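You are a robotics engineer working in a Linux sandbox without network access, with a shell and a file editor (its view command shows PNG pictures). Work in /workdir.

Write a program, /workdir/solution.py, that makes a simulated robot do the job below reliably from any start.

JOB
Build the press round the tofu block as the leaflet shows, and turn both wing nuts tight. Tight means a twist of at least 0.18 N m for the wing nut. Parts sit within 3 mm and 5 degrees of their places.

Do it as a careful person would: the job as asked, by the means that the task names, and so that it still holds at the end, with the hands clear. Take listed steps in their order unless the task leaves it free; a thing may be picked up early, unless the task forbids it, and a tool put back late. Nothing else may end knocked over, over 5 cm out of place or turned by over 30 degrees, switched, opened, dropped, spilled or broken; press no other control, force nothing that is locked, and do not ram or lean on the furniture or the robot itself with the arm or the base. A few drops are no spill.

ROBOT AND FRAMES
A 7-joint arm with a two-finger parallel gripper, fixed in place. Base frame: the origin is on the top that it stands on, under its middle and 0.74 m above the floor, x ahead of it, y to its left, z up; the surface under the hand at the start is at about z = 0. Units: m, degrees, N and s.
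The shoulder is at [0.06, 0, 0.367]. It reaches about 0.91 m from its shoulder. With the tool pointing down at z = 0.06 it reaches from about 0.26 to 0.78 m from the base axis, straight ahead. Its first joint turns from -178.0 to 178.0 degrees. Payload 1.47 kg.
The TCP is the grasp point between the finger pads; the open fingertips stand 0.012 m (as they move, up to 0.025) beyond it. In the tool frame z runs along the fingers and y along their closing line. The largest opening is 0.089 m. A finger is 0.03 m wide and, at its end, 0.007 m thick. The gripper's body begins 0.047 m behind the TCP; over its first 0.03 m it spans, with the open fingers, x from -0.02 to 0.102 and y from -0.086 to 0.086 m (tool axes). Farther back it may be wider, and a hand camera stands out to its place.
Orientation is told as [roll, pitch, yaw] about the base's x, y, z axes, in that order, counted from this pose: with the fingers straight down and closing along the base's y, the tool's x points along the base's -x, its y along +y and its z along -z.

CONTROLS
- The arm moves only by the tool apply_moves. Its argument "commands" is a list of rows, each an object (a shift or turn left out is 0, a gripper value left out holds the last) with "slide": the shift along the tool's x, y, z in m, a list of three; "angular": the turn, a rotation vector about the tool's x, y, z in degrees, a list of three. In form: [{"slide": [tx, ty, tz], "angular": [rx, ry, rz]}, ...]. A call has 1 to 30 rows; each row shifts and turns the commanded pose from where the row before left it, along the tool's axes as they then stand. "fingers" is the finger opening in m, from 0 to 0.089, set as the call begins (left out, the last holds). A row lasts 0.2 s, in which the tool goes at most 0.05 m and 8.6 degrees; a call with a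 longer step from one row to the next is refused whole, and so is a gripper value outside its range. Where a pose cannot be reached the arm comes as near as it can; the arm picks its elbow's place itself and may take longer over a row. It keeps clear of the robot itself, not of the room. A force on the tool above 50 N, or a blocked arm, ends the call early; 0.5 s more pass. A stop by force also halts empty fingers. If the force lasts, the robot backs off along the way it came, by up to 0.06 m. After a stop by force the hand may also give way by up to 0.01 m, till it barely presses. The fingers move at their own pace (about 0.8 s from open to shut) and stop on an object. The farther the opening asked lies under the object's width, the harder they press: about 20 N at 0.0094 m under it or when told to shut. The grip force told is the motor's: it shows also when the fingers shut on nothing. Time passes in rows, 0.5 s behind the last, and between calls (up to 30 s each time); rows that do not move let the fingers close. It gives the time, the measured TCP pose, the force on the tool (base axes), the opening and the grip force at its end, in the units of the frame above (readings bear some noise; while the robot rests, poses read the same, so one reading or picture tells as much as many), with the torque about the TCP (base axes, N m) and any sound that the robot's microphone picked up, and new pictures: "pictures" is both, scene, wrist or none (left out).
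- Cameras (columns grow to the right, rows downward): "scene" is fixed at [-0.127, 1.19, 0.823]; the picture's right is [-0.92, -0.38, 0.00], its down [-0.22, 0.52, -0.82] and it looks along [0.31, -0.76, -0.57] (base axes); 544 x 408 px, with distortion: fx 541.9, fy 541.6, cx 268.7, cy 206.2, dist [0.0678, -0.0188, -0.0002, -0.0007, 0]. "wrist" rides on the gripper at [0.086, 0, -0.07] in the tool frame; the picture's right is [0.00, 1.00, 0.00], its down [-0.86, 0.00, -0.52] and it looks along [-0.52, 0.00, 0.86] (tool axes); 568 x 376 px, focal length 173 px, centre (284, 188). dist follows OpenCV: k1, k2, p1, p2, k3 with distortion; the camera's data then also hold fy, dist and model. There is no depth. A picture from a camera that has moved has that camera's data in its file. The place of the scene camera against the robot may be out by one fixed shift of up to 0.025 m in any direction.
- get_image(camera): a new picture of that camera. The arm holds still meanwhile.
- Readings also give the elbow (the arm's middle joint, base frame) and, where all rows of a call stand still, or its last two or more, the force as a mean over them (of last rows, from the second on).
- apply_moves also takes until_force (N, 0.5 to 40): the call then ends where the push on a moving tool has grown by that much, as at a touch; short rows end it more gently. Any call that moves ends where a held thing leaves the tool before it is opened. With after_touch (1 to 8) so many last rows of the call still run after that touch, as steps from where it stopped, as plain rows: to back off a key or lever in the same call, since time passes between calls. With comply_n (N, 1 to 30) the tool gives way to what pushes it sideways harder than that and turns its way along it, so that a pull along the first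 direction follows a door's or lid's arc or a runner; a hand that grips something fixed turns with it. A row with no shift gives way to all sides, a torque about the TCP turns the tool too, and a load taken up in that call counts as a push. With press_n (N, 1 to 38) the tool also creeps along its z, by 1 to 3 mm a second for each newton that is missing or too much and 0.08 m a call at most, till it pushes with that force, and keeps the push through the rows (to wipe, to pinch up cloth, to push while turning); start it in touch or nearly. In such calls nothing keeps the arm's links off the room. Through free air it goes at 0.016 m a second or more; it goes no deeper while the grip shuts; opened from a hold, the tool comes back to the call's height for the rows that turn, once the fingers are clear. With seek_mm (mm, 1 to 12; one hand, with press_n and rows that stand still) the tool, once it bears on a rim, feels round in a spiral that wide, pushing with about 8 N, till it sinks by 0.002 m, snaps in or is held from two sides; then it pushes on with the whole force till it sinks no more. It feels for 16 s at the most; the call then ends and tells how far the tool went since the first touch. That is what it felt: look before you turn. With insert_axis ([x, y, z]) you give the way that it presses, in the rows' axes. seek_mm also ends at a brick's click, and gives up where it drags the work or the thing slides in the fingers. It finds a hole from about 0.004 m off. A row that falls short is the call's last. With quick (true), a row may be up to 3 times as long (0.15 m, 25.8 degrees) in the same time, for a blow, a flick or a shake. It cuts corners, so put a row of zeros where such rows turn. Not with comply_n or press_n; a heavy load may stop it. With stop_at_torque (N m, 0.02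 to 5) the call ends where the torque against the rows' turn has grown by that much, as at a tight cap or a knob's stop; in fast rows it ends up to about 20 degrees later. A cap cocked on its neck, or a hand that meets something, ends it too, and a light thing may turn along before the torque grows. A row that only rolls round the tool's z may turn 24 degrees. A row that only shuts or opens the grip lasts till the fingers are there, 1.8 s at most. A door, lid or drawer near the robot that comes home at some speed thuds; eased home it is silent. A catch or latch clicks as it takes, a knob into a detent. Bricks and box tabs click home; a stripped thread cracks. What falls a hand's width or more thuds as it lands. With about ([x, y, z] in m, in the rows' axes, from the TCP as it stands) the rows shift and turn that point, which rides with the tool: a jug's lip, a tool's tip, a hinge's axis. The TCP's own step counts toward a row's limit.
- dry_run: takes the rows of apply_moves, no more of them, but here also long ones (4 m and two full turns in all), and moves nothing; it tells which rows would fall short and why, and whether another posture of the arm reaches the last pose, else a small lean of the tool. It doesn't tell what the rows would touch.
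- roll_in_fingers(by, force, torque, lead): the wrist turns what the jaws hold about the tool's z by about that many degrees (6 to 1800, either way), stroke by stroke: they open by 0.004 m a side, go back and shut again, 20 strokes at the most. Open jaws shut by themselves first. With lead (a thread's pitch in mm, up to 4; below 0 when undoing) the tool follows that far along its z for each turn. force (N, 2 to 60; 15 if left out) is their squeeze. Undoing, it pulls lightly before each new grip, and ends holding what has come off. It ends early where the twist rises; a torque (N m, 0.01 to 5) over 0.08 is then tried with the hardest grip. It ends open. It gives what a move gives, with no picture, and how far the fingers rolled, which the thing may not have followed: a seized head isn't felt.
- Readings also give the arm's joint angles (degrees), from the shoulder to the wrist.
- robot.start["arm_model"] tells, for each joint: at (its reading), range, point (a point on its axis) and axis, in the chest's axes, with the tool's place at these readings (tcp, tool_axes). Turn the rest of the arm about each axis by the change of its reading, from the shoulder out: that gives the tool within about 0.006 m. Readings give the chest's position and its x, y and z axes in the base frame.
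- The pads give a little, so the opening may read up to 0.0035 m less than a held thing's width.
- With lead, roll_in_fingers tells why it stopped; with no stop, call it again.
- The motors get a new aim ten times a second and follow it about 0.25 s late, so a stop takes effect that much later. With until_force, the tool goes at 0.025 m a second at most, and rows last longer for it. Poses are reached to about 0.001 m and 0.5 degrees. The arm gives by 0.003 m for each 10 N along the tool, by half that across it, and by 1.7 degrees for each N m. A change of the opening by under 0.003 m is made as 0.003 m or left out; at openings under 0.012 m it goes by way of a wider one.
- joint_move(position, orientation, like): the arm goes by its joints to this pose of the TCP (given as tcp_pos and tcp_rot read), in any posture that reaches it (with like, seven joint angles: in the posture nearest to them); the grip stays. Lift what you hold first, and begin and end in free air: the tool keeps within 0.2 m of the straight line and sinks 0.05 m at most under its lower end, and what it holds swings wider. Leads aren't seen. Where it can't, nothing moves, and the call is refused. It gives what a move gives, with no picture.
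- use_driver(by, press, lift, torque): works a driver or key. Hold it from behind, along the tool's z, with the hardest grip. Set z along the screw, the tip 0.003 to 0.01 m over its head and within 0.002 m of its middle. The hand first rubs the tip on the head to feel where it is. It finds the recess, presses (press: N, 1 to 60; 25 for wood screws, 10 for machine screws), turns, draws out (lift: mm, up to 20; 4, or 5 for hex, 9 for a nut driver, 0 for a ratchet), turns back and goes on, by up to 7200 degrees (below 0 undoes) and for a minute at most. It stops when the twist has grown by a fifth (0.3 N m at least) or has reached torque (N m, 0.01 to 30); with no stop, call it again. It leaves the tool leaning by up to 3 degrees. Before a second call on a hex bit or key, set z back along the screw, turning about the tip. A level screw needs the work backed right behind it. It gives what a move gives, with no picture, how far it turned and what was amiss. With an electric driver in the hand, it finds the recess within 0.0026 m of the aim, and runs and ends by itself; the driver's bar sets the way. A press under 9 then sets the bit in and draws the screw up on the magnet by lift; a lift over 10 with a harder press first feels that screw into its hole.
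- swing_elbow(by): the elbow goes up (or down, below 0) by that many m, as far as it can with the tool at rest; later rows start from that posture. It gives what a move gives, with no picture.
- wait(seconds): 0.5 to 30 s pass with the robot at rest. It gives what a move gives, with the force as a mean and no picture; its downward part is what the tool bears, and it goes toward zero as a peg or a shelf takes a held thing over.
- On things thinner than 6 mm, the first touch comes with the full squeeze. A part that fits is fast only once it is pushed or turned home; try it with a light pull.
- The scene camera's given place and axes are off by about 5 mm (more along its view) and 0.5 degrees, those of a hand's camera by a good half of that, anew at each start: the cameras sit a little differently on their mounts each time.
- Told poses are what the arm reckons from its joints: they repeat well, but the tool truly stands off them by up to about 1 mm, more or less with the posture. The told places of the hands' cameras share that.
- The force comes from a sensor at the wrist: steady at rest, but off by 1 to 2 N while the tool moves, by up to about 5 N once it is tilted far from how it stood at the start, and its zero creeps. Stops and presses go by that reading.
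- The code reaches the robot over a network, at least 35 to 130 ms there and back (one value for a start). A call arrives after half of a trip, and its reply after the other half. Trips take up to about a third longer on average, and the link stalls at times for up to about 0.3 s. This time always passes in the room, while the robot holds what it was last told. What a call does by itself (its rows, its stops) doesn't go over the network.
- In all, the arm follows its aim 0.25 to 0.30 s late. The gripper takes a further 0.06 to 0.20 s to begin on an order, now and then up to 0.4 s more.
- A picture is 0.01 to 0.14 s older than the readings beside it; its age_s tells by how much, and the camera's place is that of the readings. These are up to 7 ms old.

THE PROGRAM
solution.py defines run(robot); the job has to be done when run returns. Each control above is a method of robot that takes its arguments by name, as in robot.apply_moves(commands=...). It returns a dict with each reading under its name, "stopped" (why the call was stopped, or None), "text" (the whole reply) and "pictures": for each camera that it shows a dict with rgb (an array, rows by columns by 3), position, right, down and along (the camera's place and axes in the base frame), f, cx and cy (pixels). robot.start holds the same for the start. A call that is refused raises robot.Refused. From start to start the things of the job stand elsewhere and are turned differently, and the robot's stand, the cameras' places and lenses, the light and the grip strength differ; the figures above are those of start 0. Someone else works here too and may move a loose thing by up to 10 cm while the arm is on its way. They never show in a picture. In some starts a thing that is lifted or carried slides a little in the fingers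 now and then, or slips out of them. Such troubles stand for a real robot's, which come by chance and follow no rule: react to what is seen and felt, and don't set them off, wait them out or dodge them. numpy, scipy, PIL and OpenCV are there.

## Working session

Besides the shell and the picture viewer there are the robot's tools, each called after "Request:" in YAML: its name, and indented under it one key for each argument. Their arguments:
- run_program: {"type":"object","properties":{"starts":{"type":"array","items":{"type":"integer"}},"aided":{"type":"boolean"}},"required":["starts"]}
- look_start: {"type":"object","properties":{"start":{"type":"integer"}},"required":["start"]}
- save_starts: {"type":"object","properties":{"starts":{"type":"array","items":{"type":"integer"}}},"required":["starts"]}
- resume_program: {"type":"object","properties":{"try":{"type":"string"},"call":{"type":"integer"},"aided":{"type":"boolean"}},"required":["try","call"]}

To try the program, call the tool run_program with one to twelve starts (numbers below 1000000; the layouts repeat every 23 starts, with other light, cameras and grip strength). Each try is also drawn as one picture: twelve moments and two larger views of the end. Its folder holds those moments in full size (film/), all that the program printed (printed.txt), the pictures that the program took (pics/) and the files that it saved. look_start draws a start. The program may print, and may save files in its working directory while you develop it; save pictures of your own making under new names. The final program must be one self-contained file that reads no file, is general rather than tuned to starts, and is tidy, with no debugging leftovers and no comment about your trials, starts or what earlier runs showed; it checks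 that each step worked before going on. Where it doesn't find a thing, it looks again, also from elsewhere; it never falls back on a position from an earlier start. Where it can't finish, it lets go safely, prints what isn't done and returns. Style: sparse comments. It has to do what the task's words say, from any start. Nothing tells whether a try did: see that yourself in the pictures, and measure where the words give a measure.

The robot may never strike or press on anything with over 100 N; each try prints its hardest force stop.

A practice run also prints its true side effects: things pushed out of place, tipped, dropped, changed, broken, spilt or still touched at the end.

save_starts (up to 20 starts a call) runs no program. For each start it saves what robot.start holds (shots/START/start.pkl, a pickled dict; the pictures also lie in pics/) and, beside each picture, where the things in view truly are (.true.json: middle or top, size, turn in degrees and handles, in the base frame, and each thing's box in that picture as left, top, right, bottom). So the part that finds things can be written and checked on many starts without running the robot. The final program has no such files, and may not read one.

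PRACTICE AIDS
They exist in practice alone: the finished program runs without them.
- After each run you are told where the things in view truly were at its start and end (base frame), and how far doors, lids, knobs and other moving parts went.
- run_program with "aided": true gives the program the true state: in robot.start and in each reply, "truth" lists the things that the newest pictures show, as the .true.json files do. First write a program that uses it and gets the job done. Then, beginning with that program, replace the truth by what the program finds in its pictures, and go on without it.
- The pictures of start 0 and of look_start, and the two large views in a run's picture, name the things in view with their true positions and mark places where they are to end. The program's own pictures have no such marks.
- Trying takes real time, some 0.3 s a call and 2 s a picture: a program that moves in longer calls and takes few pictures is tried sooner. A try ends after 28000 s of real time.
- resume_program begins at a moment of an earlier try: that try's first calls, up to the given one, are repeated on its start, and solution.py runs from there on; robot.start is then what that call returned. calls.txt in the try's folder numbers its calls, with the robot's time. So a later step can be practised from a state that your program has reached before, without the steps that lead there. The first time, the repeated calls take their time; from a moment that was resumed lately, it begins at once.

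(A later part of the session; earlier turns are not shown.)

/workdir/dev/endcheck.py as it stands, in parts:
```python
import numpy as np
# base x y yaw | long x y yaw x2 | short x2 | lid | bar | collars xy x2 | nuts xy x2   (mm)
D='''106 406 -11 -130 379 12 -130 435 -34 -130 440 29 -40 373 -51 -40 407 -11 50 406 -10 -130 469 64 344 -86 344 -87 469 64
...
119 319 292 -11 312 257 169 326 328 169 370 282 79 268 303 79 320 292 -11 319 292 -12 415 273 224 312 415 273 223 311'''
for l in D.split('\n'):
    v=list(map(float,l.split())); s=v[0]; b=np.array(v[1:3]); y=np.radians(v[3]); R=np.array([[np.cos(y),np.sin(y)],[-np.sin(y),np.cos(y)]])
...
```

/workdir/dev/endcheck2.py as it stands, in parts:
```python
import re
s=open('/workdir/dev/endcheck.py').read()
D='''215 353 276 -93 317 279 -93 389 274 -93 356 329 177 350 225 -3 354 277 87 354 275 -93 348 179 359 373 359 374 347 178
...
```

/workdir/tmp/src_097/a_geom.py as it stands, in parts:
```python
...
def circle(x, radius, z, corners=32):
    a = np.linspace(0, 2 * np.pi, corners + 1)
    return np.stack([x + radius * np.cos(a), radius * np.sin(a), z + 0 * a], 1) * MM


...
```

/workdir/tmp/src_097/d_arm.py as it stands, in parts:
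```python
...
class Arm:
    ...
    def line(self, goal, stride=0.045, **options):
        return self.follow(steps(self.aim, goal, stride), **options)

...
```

Request:
run_program:
  starts: [242,243,244,245,246,247,248,249,250,251,252]

```text
start 242: the program ran to its end; ended at 1248 s after 622 calls; force stops 0; side effects: none; picture: runs/098_start242/film.png
truly, at the start (base frame, m): tofu press base middle [0.302, 0.333, 0.07], turned -89.0 degrees; tofu block middle [0.208, 0.104, 0.028], turned -89.0 degrees; long mould side middle [0.198, 0.62, 0.041], turned -90.0 degrees; short mould side middle [0.348, 0.62, 0.037], turned -90.0 degrees; black collar middle [0.273, 0.112, 0.016], turned -173.0 degrees; long mould side middle [0.273, 0.62, 0.041], turned -90.0 degrees; short mould side middle [0.423, 0.62, 0.037], turned -90.0 degrees; black collar middle [0.456, 0.06, 0.016], turned 22.0 degrees; press lid middle [0.235, -0.077, 0.03], turned 34.0 degrees; press bar middle [0.404, 0.031, 0.018], turned -89.0 degrees; wing nut middle [0.461, -0.063, 0.019], turned 126.0 degrees; wing nut middle [0.362, -0.139, 0.009], turned 105.0 degrees; teal board middle [0.304, 0.03, 0.005], turned -89.0 degrees; tofu press leaflet middle [0.59, 0.388, 0.133], turned -90.0 degrees
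truly, at the end (base frame, m): tofu press base middle [0.299, 0.333, 0.07], turned -90.0 degrees; long mould side middle [0.263, 0.334, 0.051], turned -91.0 degrees; short mould side middle [0.3, 0.385, 0.055], turned 180.0 degrees; black collar middle [0.299, 0.236, 0.126], turned -102.0 degrees; long mould side middle [0.335, 0.333, 0.051], turned -91.0 degrees; short mould side middle [0.298, 0.281, 0.055], turned 0.0 degrees; black collar middle [0.299, 0.431, 0.126], turned 109.0 degrees; press lid middle [0.3, 0.334, 0.084], turned 90.0 degrees; press bar middle [0.299, 0.334, 0.112], turned -90.0 degrees; wing nut middle [0.3, 0.431, 0.143], turned -80.0 degrees; wing nut middle [0.299, 0.235, 0.143], turned 66.0 degrees; teal board middle [0.304, 0.03, 0.005], turned -89.0 degrees; tofu press leaflet middle [0.59, 0.388, 0.133], turned -90.0 degrees
Trying again: the wing nut isn't in the fingers.
The press is built and both wing nuts are tight.

start 243: the program ran to its end; ended at 1307 s after 651 calls; force stops 0; side effects: none; picture: runs/098_start243/film.png
truly, at the start (base frame, m): tofu press base middle [0.332, 0.298, 0.07], turned -87.0 degrees; tofu block middle [0.196, 0.033, 0.028], turned -90.0 degrees; long mould side middle [0.198, 0.592, 0.041], turned -89.0 degrees; short mould side middle [0.348, 0.594, 0.037], turned -89.0 degrees; black collar middle [0.297, 0.101, 0.016], turned 170.0 degrees; long mould side middle [0.273, 0.593, 0.041], turned -89.0 degrees; short mould side middle [0.423, 0.594, 0.037], turned -89.0 degrees; black collar middle [0.301, -0.001, 0.016], turned -90.0 degrees; press lid middle [0.229, -0.131, 0.03], turned -8.0 degrees; press bar middle [0.44, -0.09, 0.018], turned -67.0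 degrees; wing nut middle [0.31, -0.038, 0.019], turned 11.0 degrees; wing nut middle [0.331, -0.183, 0.019], turned 64.0 degrees; green board middle [0.313, 0.613, 0.011], turned -89.0 degrees
truly, at the end (base frame, m): tofu press base middle [0.331, 0.298, 0.07], turned -87.0 degrees; long mould side middle [0.296, 0.295, 0.051], turned -87.0 degrees; short mould side middle [0.329, 0.35, 0.055], turned -177.0 degrees; black collar middle [0.326, 0.396, 0.126], turned 25.0 degrees; long mould side middle [0.368, 0.299, 0.051], turned -87.0 degrees; short mould side middle [0.335, 0.245, 0.055], turned 3.0 degrees; black collar middle [0.337, 0.2, 0.126], turned 124.0 degrees; press lid middle [0.332, 0.298, 0.084], turned -87.0 degrees; press bar middle [0.332, 0.297, 0.112], turned 93.0 degrees; wing nut middle [0.336, 0.2, 0.143], turned 74.0 degrees; wing nut middle [0.326, 0.396, 0.143], turned -93.0 degrees; tofu press leaflet middle [0.595, 0.295, 0.133], turned -91.0 degrees; teal board middle [0.291, -0.041, 0.005], turned -90.0 degrees
Trying again: the short side isn't in the fingers.
Trying again: the hand didn't get there (out of reach).
Trying again: the hand didn't get there (out of reach).
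Trying again: the hand can't be lifted (None).
Trying again: the hand can't be lifted (None).
Trying again: the wing nut isn't in the fingers.
Trying again: the wing nut isn't where it was.
The press is built and both wing nuts are tight.

start 244: the program ran to its end; ended at 2195 s after 960 calls; force stops 0; side effects: none; picture: runs/098_start244/film.png
truly, at the start (base frame, m): tofu press base middle [0.408, -0.011, 0.07], turned -130.0 degrees; tofu block middle [0.175, -0.169, 0.028], turned 152.0 degrees; long mould side middle [0.559, 0.292, 0.041], turned -136.0 degrees; short mould side middle [0.664, 0.184, 0.037], turned -136.0 degrees; black collar middle [0.311, -0.136, 0.016], turned 56.0 degrees; long mould side middle [0.611, 0.238, 0.041], turned -136.0 degrees; short mould side middle [0.716, 0.131, 0.037], turned -136.0 degrees; black collar middle [0.136, -0.241, 0.016], turned 83.0 degrees; press lid middle [0.023, -0.291, 0.03], turned -133.0 degrees; press bar middle [0.274, -0.388, 0.018], turned 131.0 degrees; wing nut middle [0.137, -0.427, 0.009], turned -97.0 degrees; wing nut middle [0.077, -0.342, 0.019], turned 34.0 degrees; green board middle [0.654, 0.223, 0.011], turned -136.0 degrees
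truly, at the end (base frame, m): tofu press base middle [0.407, -0.011, 0.07], turned -130.0 degrees; long mould side middle [0.434, -0.033, 0.051], turned -130.0 degrees; short mould side middle [0.373, -0.05, 0.055], turned -40.0 degrees; black collar middle [0.47, 0.064, 0.126], turned -87.0 degrees; long mould side middle [0.379, 0.013, 0.051], turned -130.0 degrees; short mould side middle [0.44, 0.03, 0.055], turned 140.0 degrees; black collar middle [0.345, -0.085, 0.126], turned 65.0 degrees; press lid middle [0.407, -0.011, 0.084], turned -130.0 degrees; press bar middle [0.407, -0.011, 0.112], turned -130.0 degrees; wing nut middle [0.344, -0.086, 0.143], turned -154.0 degrees; wing nut middle [0.47, 0.065, 0.143], turned 42.0 degrees; teal board middle [0.2, -0.243, 0.005], turned -135.0 degrees; tofu press leaflet middle [0.614, -0.218, 0.133], turned -135.0 degrees
Trying again: the arm stopped on its way (the held thing left the tool; the commanded pose is now the measured one).
Trying again: the long side isn't in the fingers.
Trying again: the short side didn't go in.
Trying again: the short side didn't go in.
Trying again: the short side isn't in the fingers.
Trying again: the bar isn't in the fingers.
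Trying again: the collar isn't in the fingers.
The press is built and both wing nuts are tight.

start 245: the program ran to its end; ended at 1278 s after 620 calls; force stops 0; side effects: none; picture: runs/098_start245/film.png
truly, at the start (base frame, m): tofu press base middle [0.34, -0.319, 0.07], turned 179.0 degrees; tofu block middle [0.113, -0.218, 0.028], turned 179.0 degrees; long mould side middle [0.67, -0.198, 0.041], turned -180.0 degrees; short mould side middle [0.67, -0.348, 0.037], turned -180.0 degrees; black collar middle [0.152, -0.389, 0.016], turned -175.0 degrees; long mould side middle [0.67, -0.273, 0.041], turned -180.0 degrees; short mould side middle [0.67, -0.423, 0.037], turned -180.0 degrees; black collar middle [-0.062, -0.456, 0.016], turned -151.0 degrees; press lid middle [-0.091, -0.237, 0.03], turned -163.0 degrees; press bar middle [0.042, -0.487, 0.017], turned 69.0 degrees; wing nut middle [0.073, -0.316, 0.019], turned -93.0 degrees; wing nut middle [-0.039, -0.386, 0.019], turned -115.0 degrees; tofu press leaflet middle [0.381, -0.595, 0.133], turned -179.0 degrees; teal board middle [0.037, -0.312, 0.005], turned 179.0 degrees
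truly, at the end (base frame, m): tofu press base middle [0.337, -0.316, 0.07], turned -180.0 degrees; long mould side middle [0.336, -0.28, 0.051], turned -180.0 degrees; short mould side middle [0.388, -0.316, 0.055], turned 90.0 degrees; black collar middle [0.434, -0.316, 0.126], turned -42.0 degrees; long mould side middle [0.337, -0.352, 0.051], turned -180.0 degrees; short mould side middle [0.285, -0.316, 0.055], turned -90.0 degrees; black collar middle [0.24, -0.316, 0.126], turned 56.0 degrees; press lid middle [0.336, -0.316, 0.084], turned 0.0 degrees; press bar middle [0.336, -0.316, 0.112], turned 179.0 degrees; wing nut middle [0.435, -0.316, 0.143], turned -23.0 degrees; wing nut middle [0.239, -0.316, 0.143], turned -39.0 degrees; teal board middle [0.037, -0.312, 0.005], turned 179.0 degrees; tofu press leaflet middle [0.381, -0.595, 0.133], turned -179.0 degrees
The press is built and both wing nuts are tight.

start 246: the program ran to its end; ended at 1804 s after 831 calls; force stops 0; side effects: none; picture: runs/098_start246/film.png
truly, at the start (base frame, m): tofu press base middle [0.297, 0.288, 0.07], turned -88.0 degrees; tofu block middle [0.251, 0.02, 0.028], turned 42.0 degrees; long mould side middle [0.198, 0.57, 0.041], turned -90.0 degrees; short mould side middle [0.348, 0.57, 0.037], turned -90.0 degrees; black collar middle [0.318, 0.103, 0.016], turned -60.0 degrees; long mould side middle [0.273, 0.57, 0.041], turned -90.0 degrees; short mould side middle [0.423, 0.57, 0.037], turned -90.0 degrees; black collar middle [0.343, -0.025, 0.016], turned -121.0 degrees; press lid middle [0.237, -0.107, 0.03], turned 100.0 degrees; press bar middle [0.413, -0.03, 0.018], turned -90.0 degrees; wing nut middle [0.31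, -0.091, 0.019], turned 27.0 degrees; wing nut middle [0.272, -0.212, 0.008], turned -10.0 degrees; tofu press leaflet middle [0.588, 0.28, 0.133], turned -90.0 degrees; teal board middle [0.313, -0.03, 0.005], turned -90.0 degrees
truly, at the end (base frame, m): tofu press base middle [0.295, 0.284, 0.07], turned -86.0 degrees; long mould side middle [0.259, 0.282, 0.051], turned 93.0 degrees; short mould side middle [0.292, 0.336, 0.055], turned -177.0 degrees; black collar middle [0.289, 0.382, 0.126], turned -32.0 degrees; long mould side middle [0.331, 0.286, 0.051], turned -87.0 degrees; short mould side middle [0.298, 0.233, 0.055], turned 3.0 degrees; black collar middle [0.3, 0.186, 0.126], turned 105.0 degrees; press lid middle [0.295, 0.285, 0.084], turned -87.0 degrees; press bar middle [0.294, 0.284, 0.112], turned 94.0 degrees; wing nut middle [0.289, 0.382, 0.143], turned 97.0 degrees; wing nut middle [0.301, 0.187, 0.143], turned -98.0 degrees; teal board middle [0.313, -0.03, 0.005], turned -90.0 degrees; tofu press leaflet middle [0.588, 0.28, 0.133], turned -90.0 degrees; green board middle [0.313, 0.59, 0.011], turned -90.0 degrees
Trying again: the arm stopped on its way (the held thing left the tool; the commanded pose is now the measured one).
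Trying again: the collar isn't where it was.
Trying again: the wing nut isn't in the fingers.
Trying again: the arm stopped on its way (the held thing left the tool; the commanded pose is now the measured one).
The press is built and both wing nuts are tight.

start 247: the program ran to its end; ended at 1556 s after 740 calls; force stops 0; side effects: none; picture: runs/098_start247/film.png
truly, at the start (base frame, m): tofu press base middle [0.303, 0.253, 0.07], turned -88.0 degrees; tofu block middle [0.199, -0.009, 0.028], turned -90.0 degrees; long mould side middle [0.197, 0.539, 0.041], turned -89.0 degrees; short mould side middle [0.347, 0.542, 0.037], turned -89.0 degrees; black collar middle [0.281, 0.068, 0.016], turned 132.0 degrees; long mould side middle [0.272, 0.54, 0.041], turned -89.0 degrees; short mould side middle [0.422, 0.544, 0.037], turned -89.0 degrees; black collar middle [0.503, -0.065, 0.006], turned 143.0 degrees; press lid middle [0.227, -0.242, 0.03], turned -47.0 degrees; press bar middle [0.394, -0.083, 0.018], turned -90.0 degrees; wing nut middle [0.355, -0.115, 0.019], turned -96.0 degrees; wing nut middle [0.393, -0.251, 0.009], turned -96.0 degrees; green board middle [0.312, 0.561, 0.011], turned -89.0 degrees
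truly, at the end (base frame, m): tofu press base middle [0.303, 0.249, 0.07], turned -90.0 degrees; long mould side middle [0.267, 0.249, 0.051], turned -90.0 degrees; short mould side middle [0.302, 0.301, 0.055], turned 0.0 degrees; black collar middle [0.303, 0.151, 0.126], turned -24.0 degrees; long mould side middle [0.339, 0.249, 0.051], turned -90.0 degrees; short mould side middle [0.303, 0.197, 0.055], turned 0.0 degrees; black collar middle [0.303, 0.347, 0.126], turned -83.0 degrees; press lid middle [0.302, 0.25, 0.084], turned 90.0 degrees; press bar middle [0.303, 0.25, 0.112], turned -90.0 degrees; wing nut middle [0.302, 0.347, 0.143], turned -81.0 degrees; wing nut middle [0.303, 0.151, 0.143], turned -7.0 degrees; teal board middle [0.294, -0.083, 0.005], turned -90.0 degrees; tofu press leaflet middle [0.595, 0.249, 0.133], turned -92.0 degrees
Trying again: the wing nut didn't take the thread.
The press is built and both wing nuts are tight.

start 248: the program ran to its end; ended at 1315 s after 666 calls; force stops 0; side effects: none; picture: runs/098_start248/film.png
truly, at the start (base frame, m): tofu press base middle [0.342, 0.279, 0.07], turned -88.0 degrees; tofu block middle [0.212, 0.05, 0.028], turned -92.0 degrees; long mould side middle [0.191, 0.582, 0.041], turned -91.0 degrees; short mould side middle [0.341, 0.58, 0.037], turned -91.0 degrees; black collar middle [0.283, 0.123, 0.016], turned -60.0 degrees; long mould side middle [0.266, 0.581, 0.041], turned -91.0 degrees; short mould side middle [0.416, 0.579, 0.037], turned -91.0 degrees; black collar middle [0.272, -0.007, 0.016], turned -92.0 degrees; press lid middle [0.233, -0.118, 0.03], turned 0.0 degrees; press bar middle [0.405, -0.117, 0.018], turned 64.0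 degrees; wing nut middle [0.314, -0.068, 0.021], turned -92.0 degrees; wing nut middle [0.31, 0.027, 0.019], turned 84.0 degrees; tofu press leaflet middle [0.598, 0.228, 0.133], turned -89.0 degrees; teal board middle [0.305, -0.028, 0.005], turned -92.0 degrees; green board middle [0.306, 0.601, 0.011], turned -91.0 degrees
truly, at the end (base frame, m): tofu press base middle [0.338, 0.278, 0.07], turned -88.0 degrees; long mould side middle [0.302, 0.277, 0.051], turned -88.0 degrees; short mould side middle [0.335, 0.33, 0.055], turned -178.0 degrees; black collar middle [0.334, 0.377, 0.126], turned -53.0 degrees; long mould side middle [0.374, 0.28, 0.051], turned -88.0 degrees; short mould side middle [0.339, 0.226, 0.055], turned 2.0 degrees; black collar middle [0.342, 0.181, 0.126], turned 151.0 degrees; press lid middle [0.337, 0.278, 0.084], turned -88.0 degrees; press bar middle [0.338, 0.277, 0.112], turned -88.0 degrees; wing nut middle [0.334, 0.376, 0.143], turned 84.0 degrees; wing nut middle [0.342, 0.18, 0.143], turned -93.0 degrees; tofu press leaflet middle [0.598, 0.228, 0.133], turned -89.0 degrees; teal board middle [0.305, -0.028, 0.005], turned -92.0 degrees
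Trying again: the tofu isn't where it was.
Trying again: the tofu doesn't sit right.
The press is built and both wing nuts are tight.

start 249: the program ran to its end; ended at 1137 s after 565 calls; force stops 0; side effects: none; picture: runs/098_start249/film.png
truly, at the start (base frame, m): tofu press base middle [0.456, 0.058, 0.07], turned -148.0 degrees; tofu block middle [0.273, -0.065, 0.028], turned 39.0 degrees; long mould side middle [0.614, 0.334, 0.041], turned -135.0 degrees; short mould side middle [0.72, 0.228, 0.037], turned -135.0 degrees; black collar middle [0.39, -0.113, 0.016], turned -118.0 degrees; long mould side middle [0.667, 0.281, 0.041], turned -135.0 degrees; short mould side middle [0.773, 0.174, 0.037], turned -135.0 degrees; black collar middle [0.321, -0.171, 0.016], turned -42.0 degrees; press lid middle [0.095, -0.228, 0.03], turned 28.0 degrees; press bar middle [0.316, -0.253, 0.018], turned -136.0 degrees; wing nut middle [0.281, -0.207, 0.019], turned -172.0 degrees; wing nut middle [0.203, -0.349, 0.019], turned -86.0 degrees; green board middle [0.709, 0.266, 0.011], turned -135.0 degrees
truly, at the end (base frame, m): tofu press base middle [0.455, 0.057, 0.07], turned -148.0 degrees; long mould side middle [0.436, 0.088, 0.051], turned -148.0 degrees; short mould side middle [0.499, 0.085, 0.055], turned 122.0 degrees; black collar middle [0.538, 0.109, 0.126], turned 52.0 degrees; long mould side middle [0.474, 0.027, 0.051], turned -148.0 degrees; short mould side middle [0.411, 0.03, 0.055], turned 122.0 degrees; black collar middle [0.373, 0.005, 0.126], turned -54.0 degrees; press lid middle [0.455, 0.057, 0.084], turned 32.0 degrees; press bar middle [0.456, 0.057, 0.112], turned 32.0 degrees; wing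 nut middle [0.538, 0.109, 0.143], turned -141.0 degrees; wing nut middle [0.372, 0.005, 0.143], turned -14.0 degrees; teal board middle [0.247, -0.181, 0.005], turned -136.0 degrees; tofu press leaflet middle [0.684, -0.147, 0.133], turned -135.0 degrees
The press is built and both wing nuts are tight.

start 250: the program ran to its end; ended at 1567 s after 723 calls; force stops 0; side effects: none; picture: runs/098_start250/film.png
truly, at the start (base frame, m): tofu press base middle [0.366, 0.287, 0.07], turned -95.0 degrees; tofu block middle [0.201, 0.037, 0.028], turned -89.0 degrees; long mould side middle [0.198, 0.57, 0.041], turned -90.0 degrees; short mould side middle [0.348, 0.57, 0.037], turned -90.0 degrees; black collar middle [0.363, 0.107, 0.016], turned -120.0 degrees; long mould side middle [0.273, 0.57, 0.041], turned -90.0 degrees; short mould side middle [0.423, 0.57, 0.037], turned -90.0 degrees; black collar middle [0.267, -0.006, 0.016], turned 47.0 degrees; press lid middle [0.223, -0.126, 0.03], turned -127.0 degrees; press bar middle [0.475, -0.086, 0.017], turned -22.0 degrees; wing nut middle [0.381, -0.206, 0.009], turned 97.0 degrees; wing nut middle [0.256, -0.222, 0.009], turned -112.0 degrees; teal board middle [0.296, -0.037, 0.005], turned -89.0 degrees; tofu press leaflet middle [0.591, 0.266, 0.133], turned -88.0 degrees
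truly, at the end (base frame, m): tofu press base middle [0.376, 0.305, 0.07], turned -93.0 degrees; long mould side middle [0.34, 0.308, 0.051], turned -93.0 degrees; short mould side middle [0.378, 0.357, 0.055], turned 177.0 degrees; black collar middle [0.38, 0.403, 0.126], turned 101.0 degrees; long mould side middle [0.412, 0.304, 0.051], turned -93.0 degrees; short mould side middle [0.374, 0.254, 0.055], turned 177.0 degrees; black collar middle [0.371, 0.207, 0.126], turned 60.0 degrees; press lid middle [0.376, 0.305, 0.084], turned -93.0 degrees; press bar middle [0.376, 0.305, 0.112], turned 87.0 degrees; wing nut middle [0.381, 0.403, 0.143], turned 81.0 degrees; wing nut middle [0.371, 0.207, 0.143], turned 82.0 degrees; tofu press leaflet middle [0.591, 0.266, 0.133], turned -88.0 degrees; teal board middle [0.296, -0.037, 0.005], turned -89.0 degrees; green board middle [0.313, 0.591, 0.011], turned -90.0 degrees
Trying again: the arm stopped on its way (the held thing left the tool; the commanded pose is now the measured one).
Trying again: the hand didn't get there (stopped in row 5: the held thing left the tool; the commanded pose is now the measured one).
The press is built and both wing nuts are tight.

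start 251: the program ran to its end; ended at 1888 s after 840 calls; force stops 0; side effects: none; picture: runs/098_start251/film.png
truly, at the start (base frame, m): tofu press base middle [0.322, 0.245, 0.07], turned -6.0 degrees; tofu block middle [0.237, -0.266, 0.024], turned -172.0 degrees; long mould side middle [0.198, 0.52, 0.041], turned -90.0 degrees; short mould side middle [0.348, 0.52, 0.037], turned -90.0 degrees; black collar middle [0.255, 0.013, 0.016], turned 48.0 degrees; long mould side middle [0.273, 0.52, 0.041], turned -90.0 degrees; short mould side middle [0.423, 0.52, 0.037], turned -90.0 degrees; black collar middle [0.411, -0.258, 0.006], turned -150.0 degrees; press lid middle [0.254, -0.111, 0.03], turned -95.0 degrees; press bar middle [0.419, -0.061, 0.018], turned 93.0 degrees; wing nut middle [0.338, -0.09, 0.019], turned 165.0 degrees; wing nut middle [0.333, -0.252, 0.009], turned 116.0 degrees; tofu press leaflet middle [0.597, 0.166, 0.133], turned -89.0 degrees; teal board middle [0.308, -0.082, 0.005], turned -89.0 degrees
truly, at the end (base frame, m): tofu press base middle [0.319, 0.24, 0.07], turned -5.0 degrees; long mould side middle [0.316, 0.204, 0.051], turned -5.0 degrees; short mould side middle [0.371, 0.236, 0.055], turned -95.0 degrees; black collar middle [0.221, 0.25, 0.126], turned 156.0 degrees; long mould side middle [0.322, 0.276, 0.051], turned 175.0 degrees; short mould side middle [0.267, 0.245, 0.055], turned 85.0 degrees; black collar middle [0.416, 0.231, 0.126], turned -61.0 degrees; press lid middle [0.32, 0.24, 0.084], turned -5.0 degrees; press bar middle [0.319, 0.24, 0.112], turned 175.0 degrees; wing nut middle [0.221, 0.249, 0.143], turned -76.0 degrees; wing nut middle [0.416, 0.231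, 0.143], turned -163.0 degrees; green board middle [0.313, 0.54, 0.011], turned -90.0 degrees; teal board middle [0.307, -0.081, 0.005], turned -89.0 degrees; tofu press leaflet middle [0.597, 0.166, 0.133], turned -89.0 degrees
Trying again: the long side isn't in the fingers.
Trying again: the arm stopped on its way (the held thing left the tool; the commanded pose is now the measured one).
Trying again: the bar isn't where it was.
Trying again: the arm stopped on its way (the held thing left the tool; the commanded pose is now the measured one).
Trying again: the wing nut isn't in the fingers.
Trying again: the wing nut isn't in the fingers.
The press is built and both wing nuts are tight.

start 252: the program ran to its end; ended at 1520 s after 728 calls; force stops 0; side effects: none; picture: runs/098_start252/film.png
truly, at the start (base frame, m): tofu press base middle [0.486, 0.042, 0.07], turned -136.0 degrees; tofu block middle [0.274, -0.019, 0.028], turned 29.0 degrees; long mould side middle [0.614, 0.334, 0.041], turned -135.0 degrees; short mould side middle [0.72, 0.228, 0.037], turned -135.0 degrees; black collar middle [0.402, -0.086, 0.016], turned -46.0 degrees; long mould side middle [0.667, 0.281, 0.041], turned -135.0 degrees; short mould side middle [0.773, 0.174, 0.037], turned -135.0 degrees; black collar middle [0.289, -0.138, 0.016], turned -138.0 degrees; press lid middle [0.197, -0.124, 0.03], turned -110.0 degrees; press bar middle [0.317, -0.276, 0.018], turned -166.0 degrees; wing nut middle [0.247, -0.191, 0.019], turned 100.0 degrees; wing nut middle [0.139, -0.286, 0.009], turned -130.0 degrees; green board middle [0.709, 0.266, 0.011], turned -135.0 degrees
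truly, at the end (base frame, m): tofu press base middle [0.484, 0.041, 0.07], turned -138.0 degrees; long mould side middle [0.46, 0.067, 0.051], turned -138.0 degrees; short mould side middle [0.522, 0.075, 0.055], turned 132.0 degrees; black collar middle [0.411, -0.024, 0.126], turned 141.0 degrees; long mould side middle [0.508, 0.014, 0.051], turned -138.0 degrees; short mould side middle [0.445, 0.006, 0.055], turned 132.0 degrees; black collar middle [0.558, 0.106, 0.126], turned 55.0 degrees; press lid middle [0.484, 0.042, 0.084], turned -138.0 degrees; press bar middle [0.483, 0.041, 0.112], turned 41.0 degrees; wing nut middle [0.557, 0.106, 0.143], turned -131.0 degrees; wing nut middle [0.41, -0.024, 0.143], turned -131.0 degrees; teal board middle [0.253, -0.158, 0.005], turned -138.0 degrees; tofu press leaflet middle [0.679, -0.159, 0.133], turned -136.0 degrees
Trying again: the arm stopped on its way (the held thing left the tool; the commanded pose is now the measured one).
Trying again: the fingers didn't get down to the lid.
Trying again: the arm stopped on its way (the held thing left the tool; the commanded pose is now the measured one).
The press is built and both wing nuts are tight.
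```

```bash
cd /workdir && diff solution.py tmp/solution_097.py && echo same && sed -n '/for l in D.split/,$p' dev/endcheck.py && cat > dev/endcheck3.py <<'E'
s=open('/workdir/dev/endcheck.py').read()
D='''242 299 333 -90 263 334 -91 335 333 -91 300 385 180 298 281 0 300 334 90 299 334 -90 299 236 299 431 300 431 299 235
243 331 298 -87 296 295 -87 368 299 -87 329 350 -177 335 245 3 332 298 -87 332 297 93 326 396 337 200 336 200 326 396
244 407 -11 -130 434 -33 -130 379 13 -130 373 -50 -40 440 30 140 407 -11 -130 407 -11 -130 470 64 345 -85 344 -86 470 65
245 337 -316 -180 336 -280 -180 337 -352 -180 388 -316 90 285 -316 -90 336 -316 0 336 -316 179 434 -316 240 -316 435 -316 239 -316
246 295 284 -86 259 282 93 331 286 -87 292 336 -177 298 233 3 295 285 -87 294 284 94 289 382 300 186 289 382 301 187
247 303 249 -90 267 249 -90 339 249 -90 302 301 0 303 197 0 302 250 90 303 250 -90 303 151 303 347 302 347 303 151
248 338 278 -88 302 277 -88 374 280 -88 335 330 -178 339 226 2 337 278 -88 338 277 -88 334 377 342 181 334 376 342 180
249 455 57 -148 436 88 -148 474 27 -148 499 85 122 411 30 122 455 57 32 456 57 32 538 109 373 5 538 109 372 5
250 376 305 -93 340 308 -93 412 304 -93 378 357 177 374 254 177 376 305 -93 376 305 87 380 403 371 207 381 403 371 207
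251 319 240 -5 316 204 -5 322 276 175 371 236 -95 267 245 85 320 240 -5 319 240 175 221 250 416 231 221 249 416 231
252 484 41 -138 460 67 -138 508 14 -138 522 75 132 445 6 132 484 42 -138 483 41 41 411 -24 558 106 557 106 410 -24'''
exec('import numpy as np\n'+s[s.index("for l in D.split"):])
E
python3 dev/endcheck3.py; ls runs | tail -12
```

```text
same
for l in D.split('\n'):
    v=list(map(float,l.split())); s=v[0]; b=np.array(v[1:3]); y=np.radians(v[3]); R=np.array([[np.cos(y),np.sin(y)],[-np.sin(y),np.cos(y)]])
    e=[];a=[]
    for i,(seat,yaw) in enumerate([((0,36),0)]*2+[((52,0),90)]*2+[((0,0),0)]*2):
        p=v[4+3*i:7+3*i]; e.append(np.linalg.norm(abs(R@(p[:2]-b))-seat)); a.append(abs((p[2]-v[3]-yaw+90)%180-90))
    for i in range(4): e.append(np.linalg.norm(abs(R@(v[22+2*i:24+2*i]-b))-(98,0)))
    print(int(s),'max mm %.1f'%max(e),'max deg',max(a))
242 max mm 1.4 max deg 1.0
243 max mm 1.7 max deg 0.0
244 max mm 1.5 max deg 0.0
245 max mm 1.0 max deg 1.0
246 max mm 1.9 max deg 1.0
247 max mm 1.4 max deg 0.0
248 max mm 1.2 max deg 0.0
249 max mm 1.1 max deg 0.0
250 max mm 1.2 max deg 0.0
251 max mm 1.5 max deg 0.0
252 max mm 1.3 max deg 1.0
097_start264
098_start242
098_start243
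098_start244
098_start245
098_start246
098_start247
098_start248
098_start249
098_start250
098_start251
098_start252
```

View /workdir/runs/098_start250/film.png

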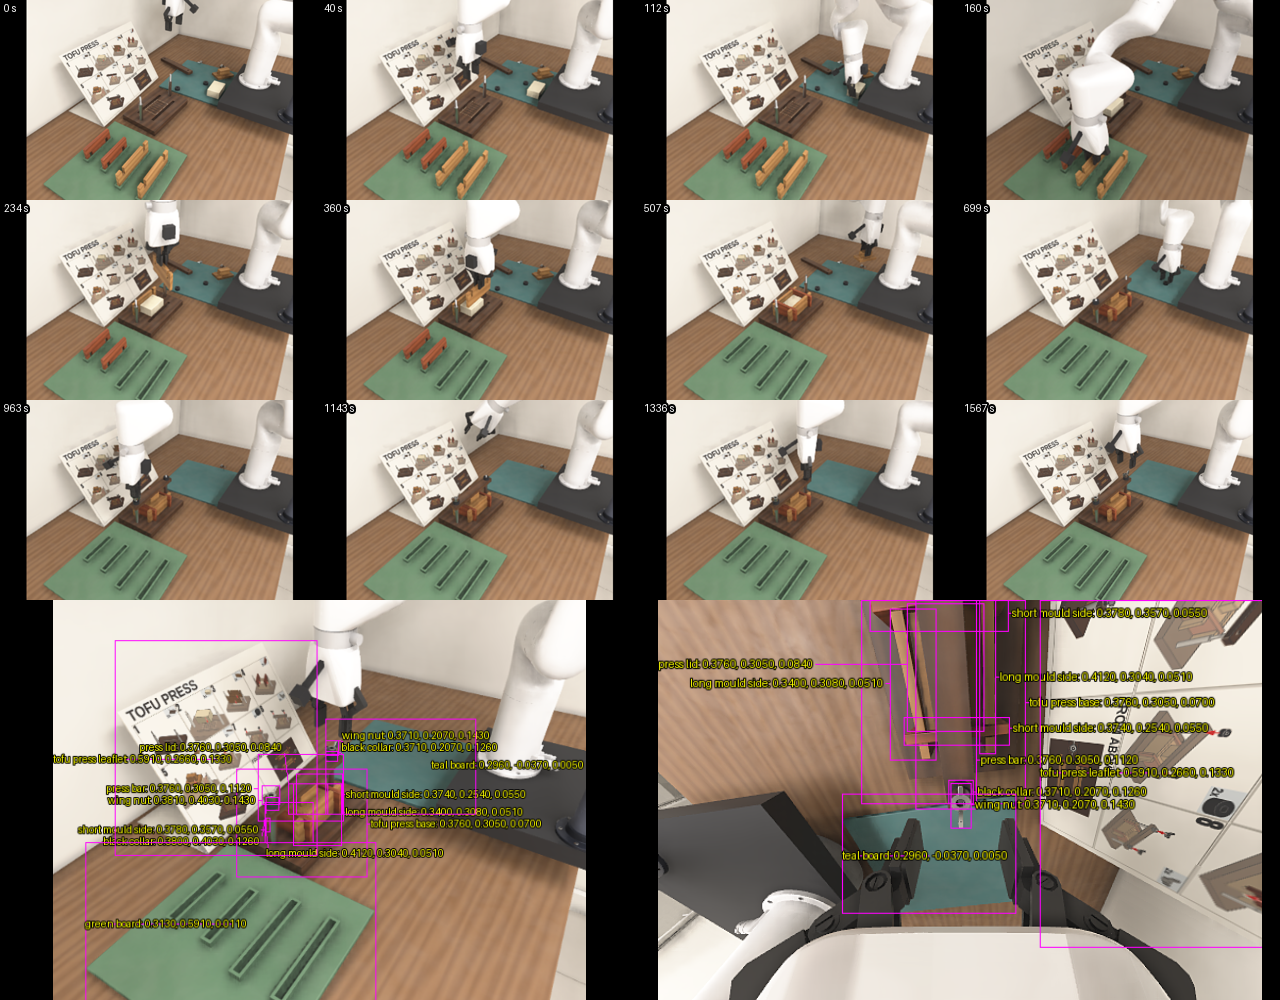

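View /workdir/runs/098_start248/film.png

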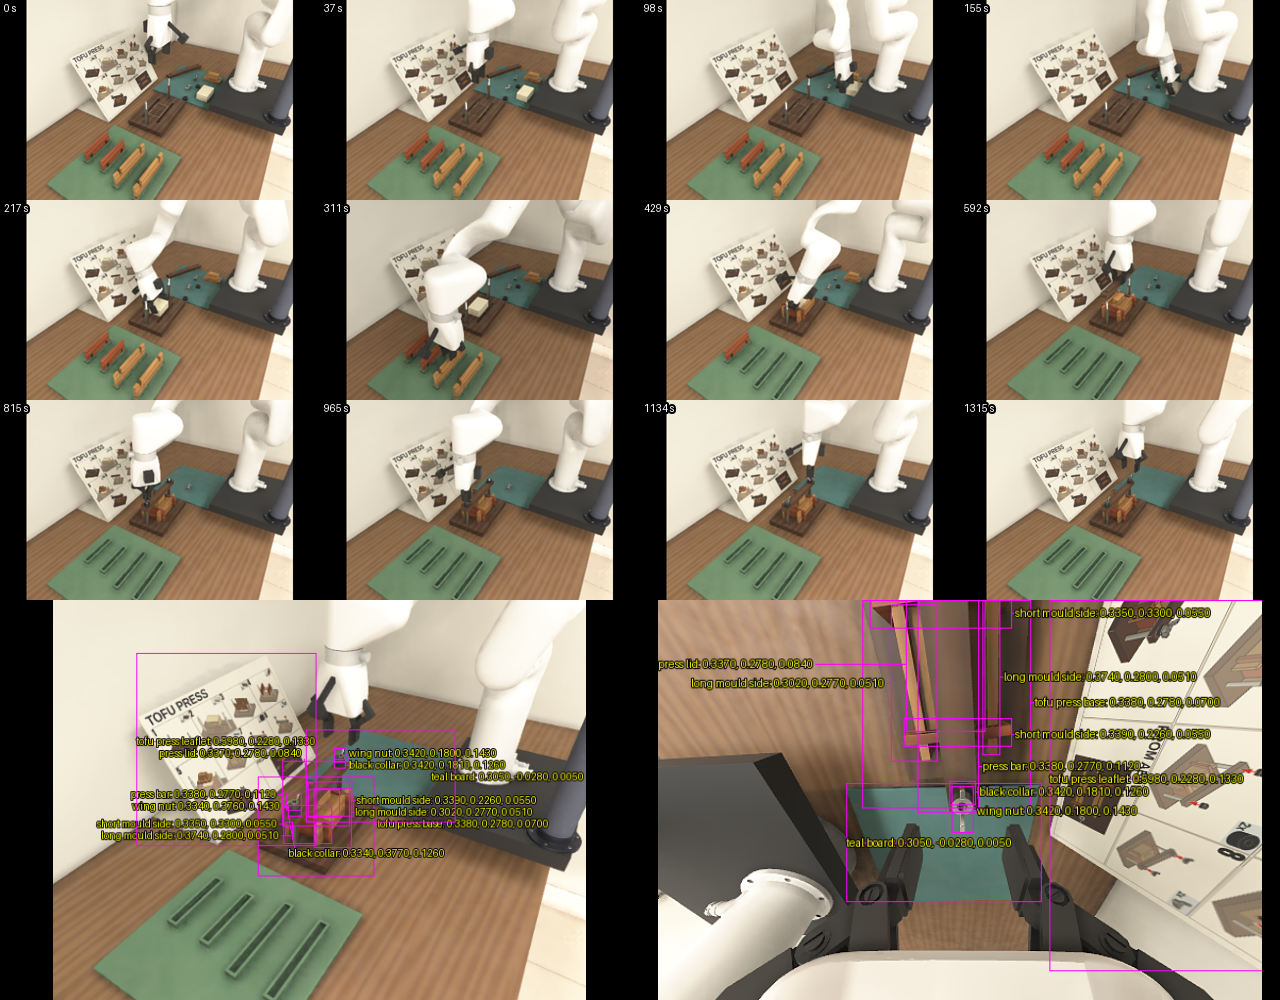

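```bash
cd /workdir && ls runs/098_start250/film; python3 - <<'E'
import cv2,glob,numpy as np
fs=sorted(glob.glob('/workdir/runs/098_start250/film/*'))
ims=[]
for f in fs[:12]:
    im=cv2.imread(f); c=im[150:300,180:340]; c=cv2.resize(c,None,fx=2,fy=2,interpolation=cv2.INTER_CUBIC)
    for x in range(0,320,40): cv2.line(c,(x,290),(x,300),(0,0,255),1)
    cv2.circle(c,(150,258),3,(0,255,255),1); cv2.circle(c,(30,205),3,(0,255,255),1)
    cv2.putText(c,f.split('/')[-1][:14],(3,14),0,0.5,(0,0,255),2); ims.append(c)
cv2.imwrite('/workdir/tmp/n.png',np.vstack([np.hstack(ims[i:i+4]) for i in range(0,12,4)]))
E
```

```text
00_0s.png
01_40s.png
02_112s.png
03_160s.png
04_234s.png
05_360s.png
06_507s.png
07_699s.png
08_963s.png
09_1143s.png
10_1336s.png
11_1567s.png
```

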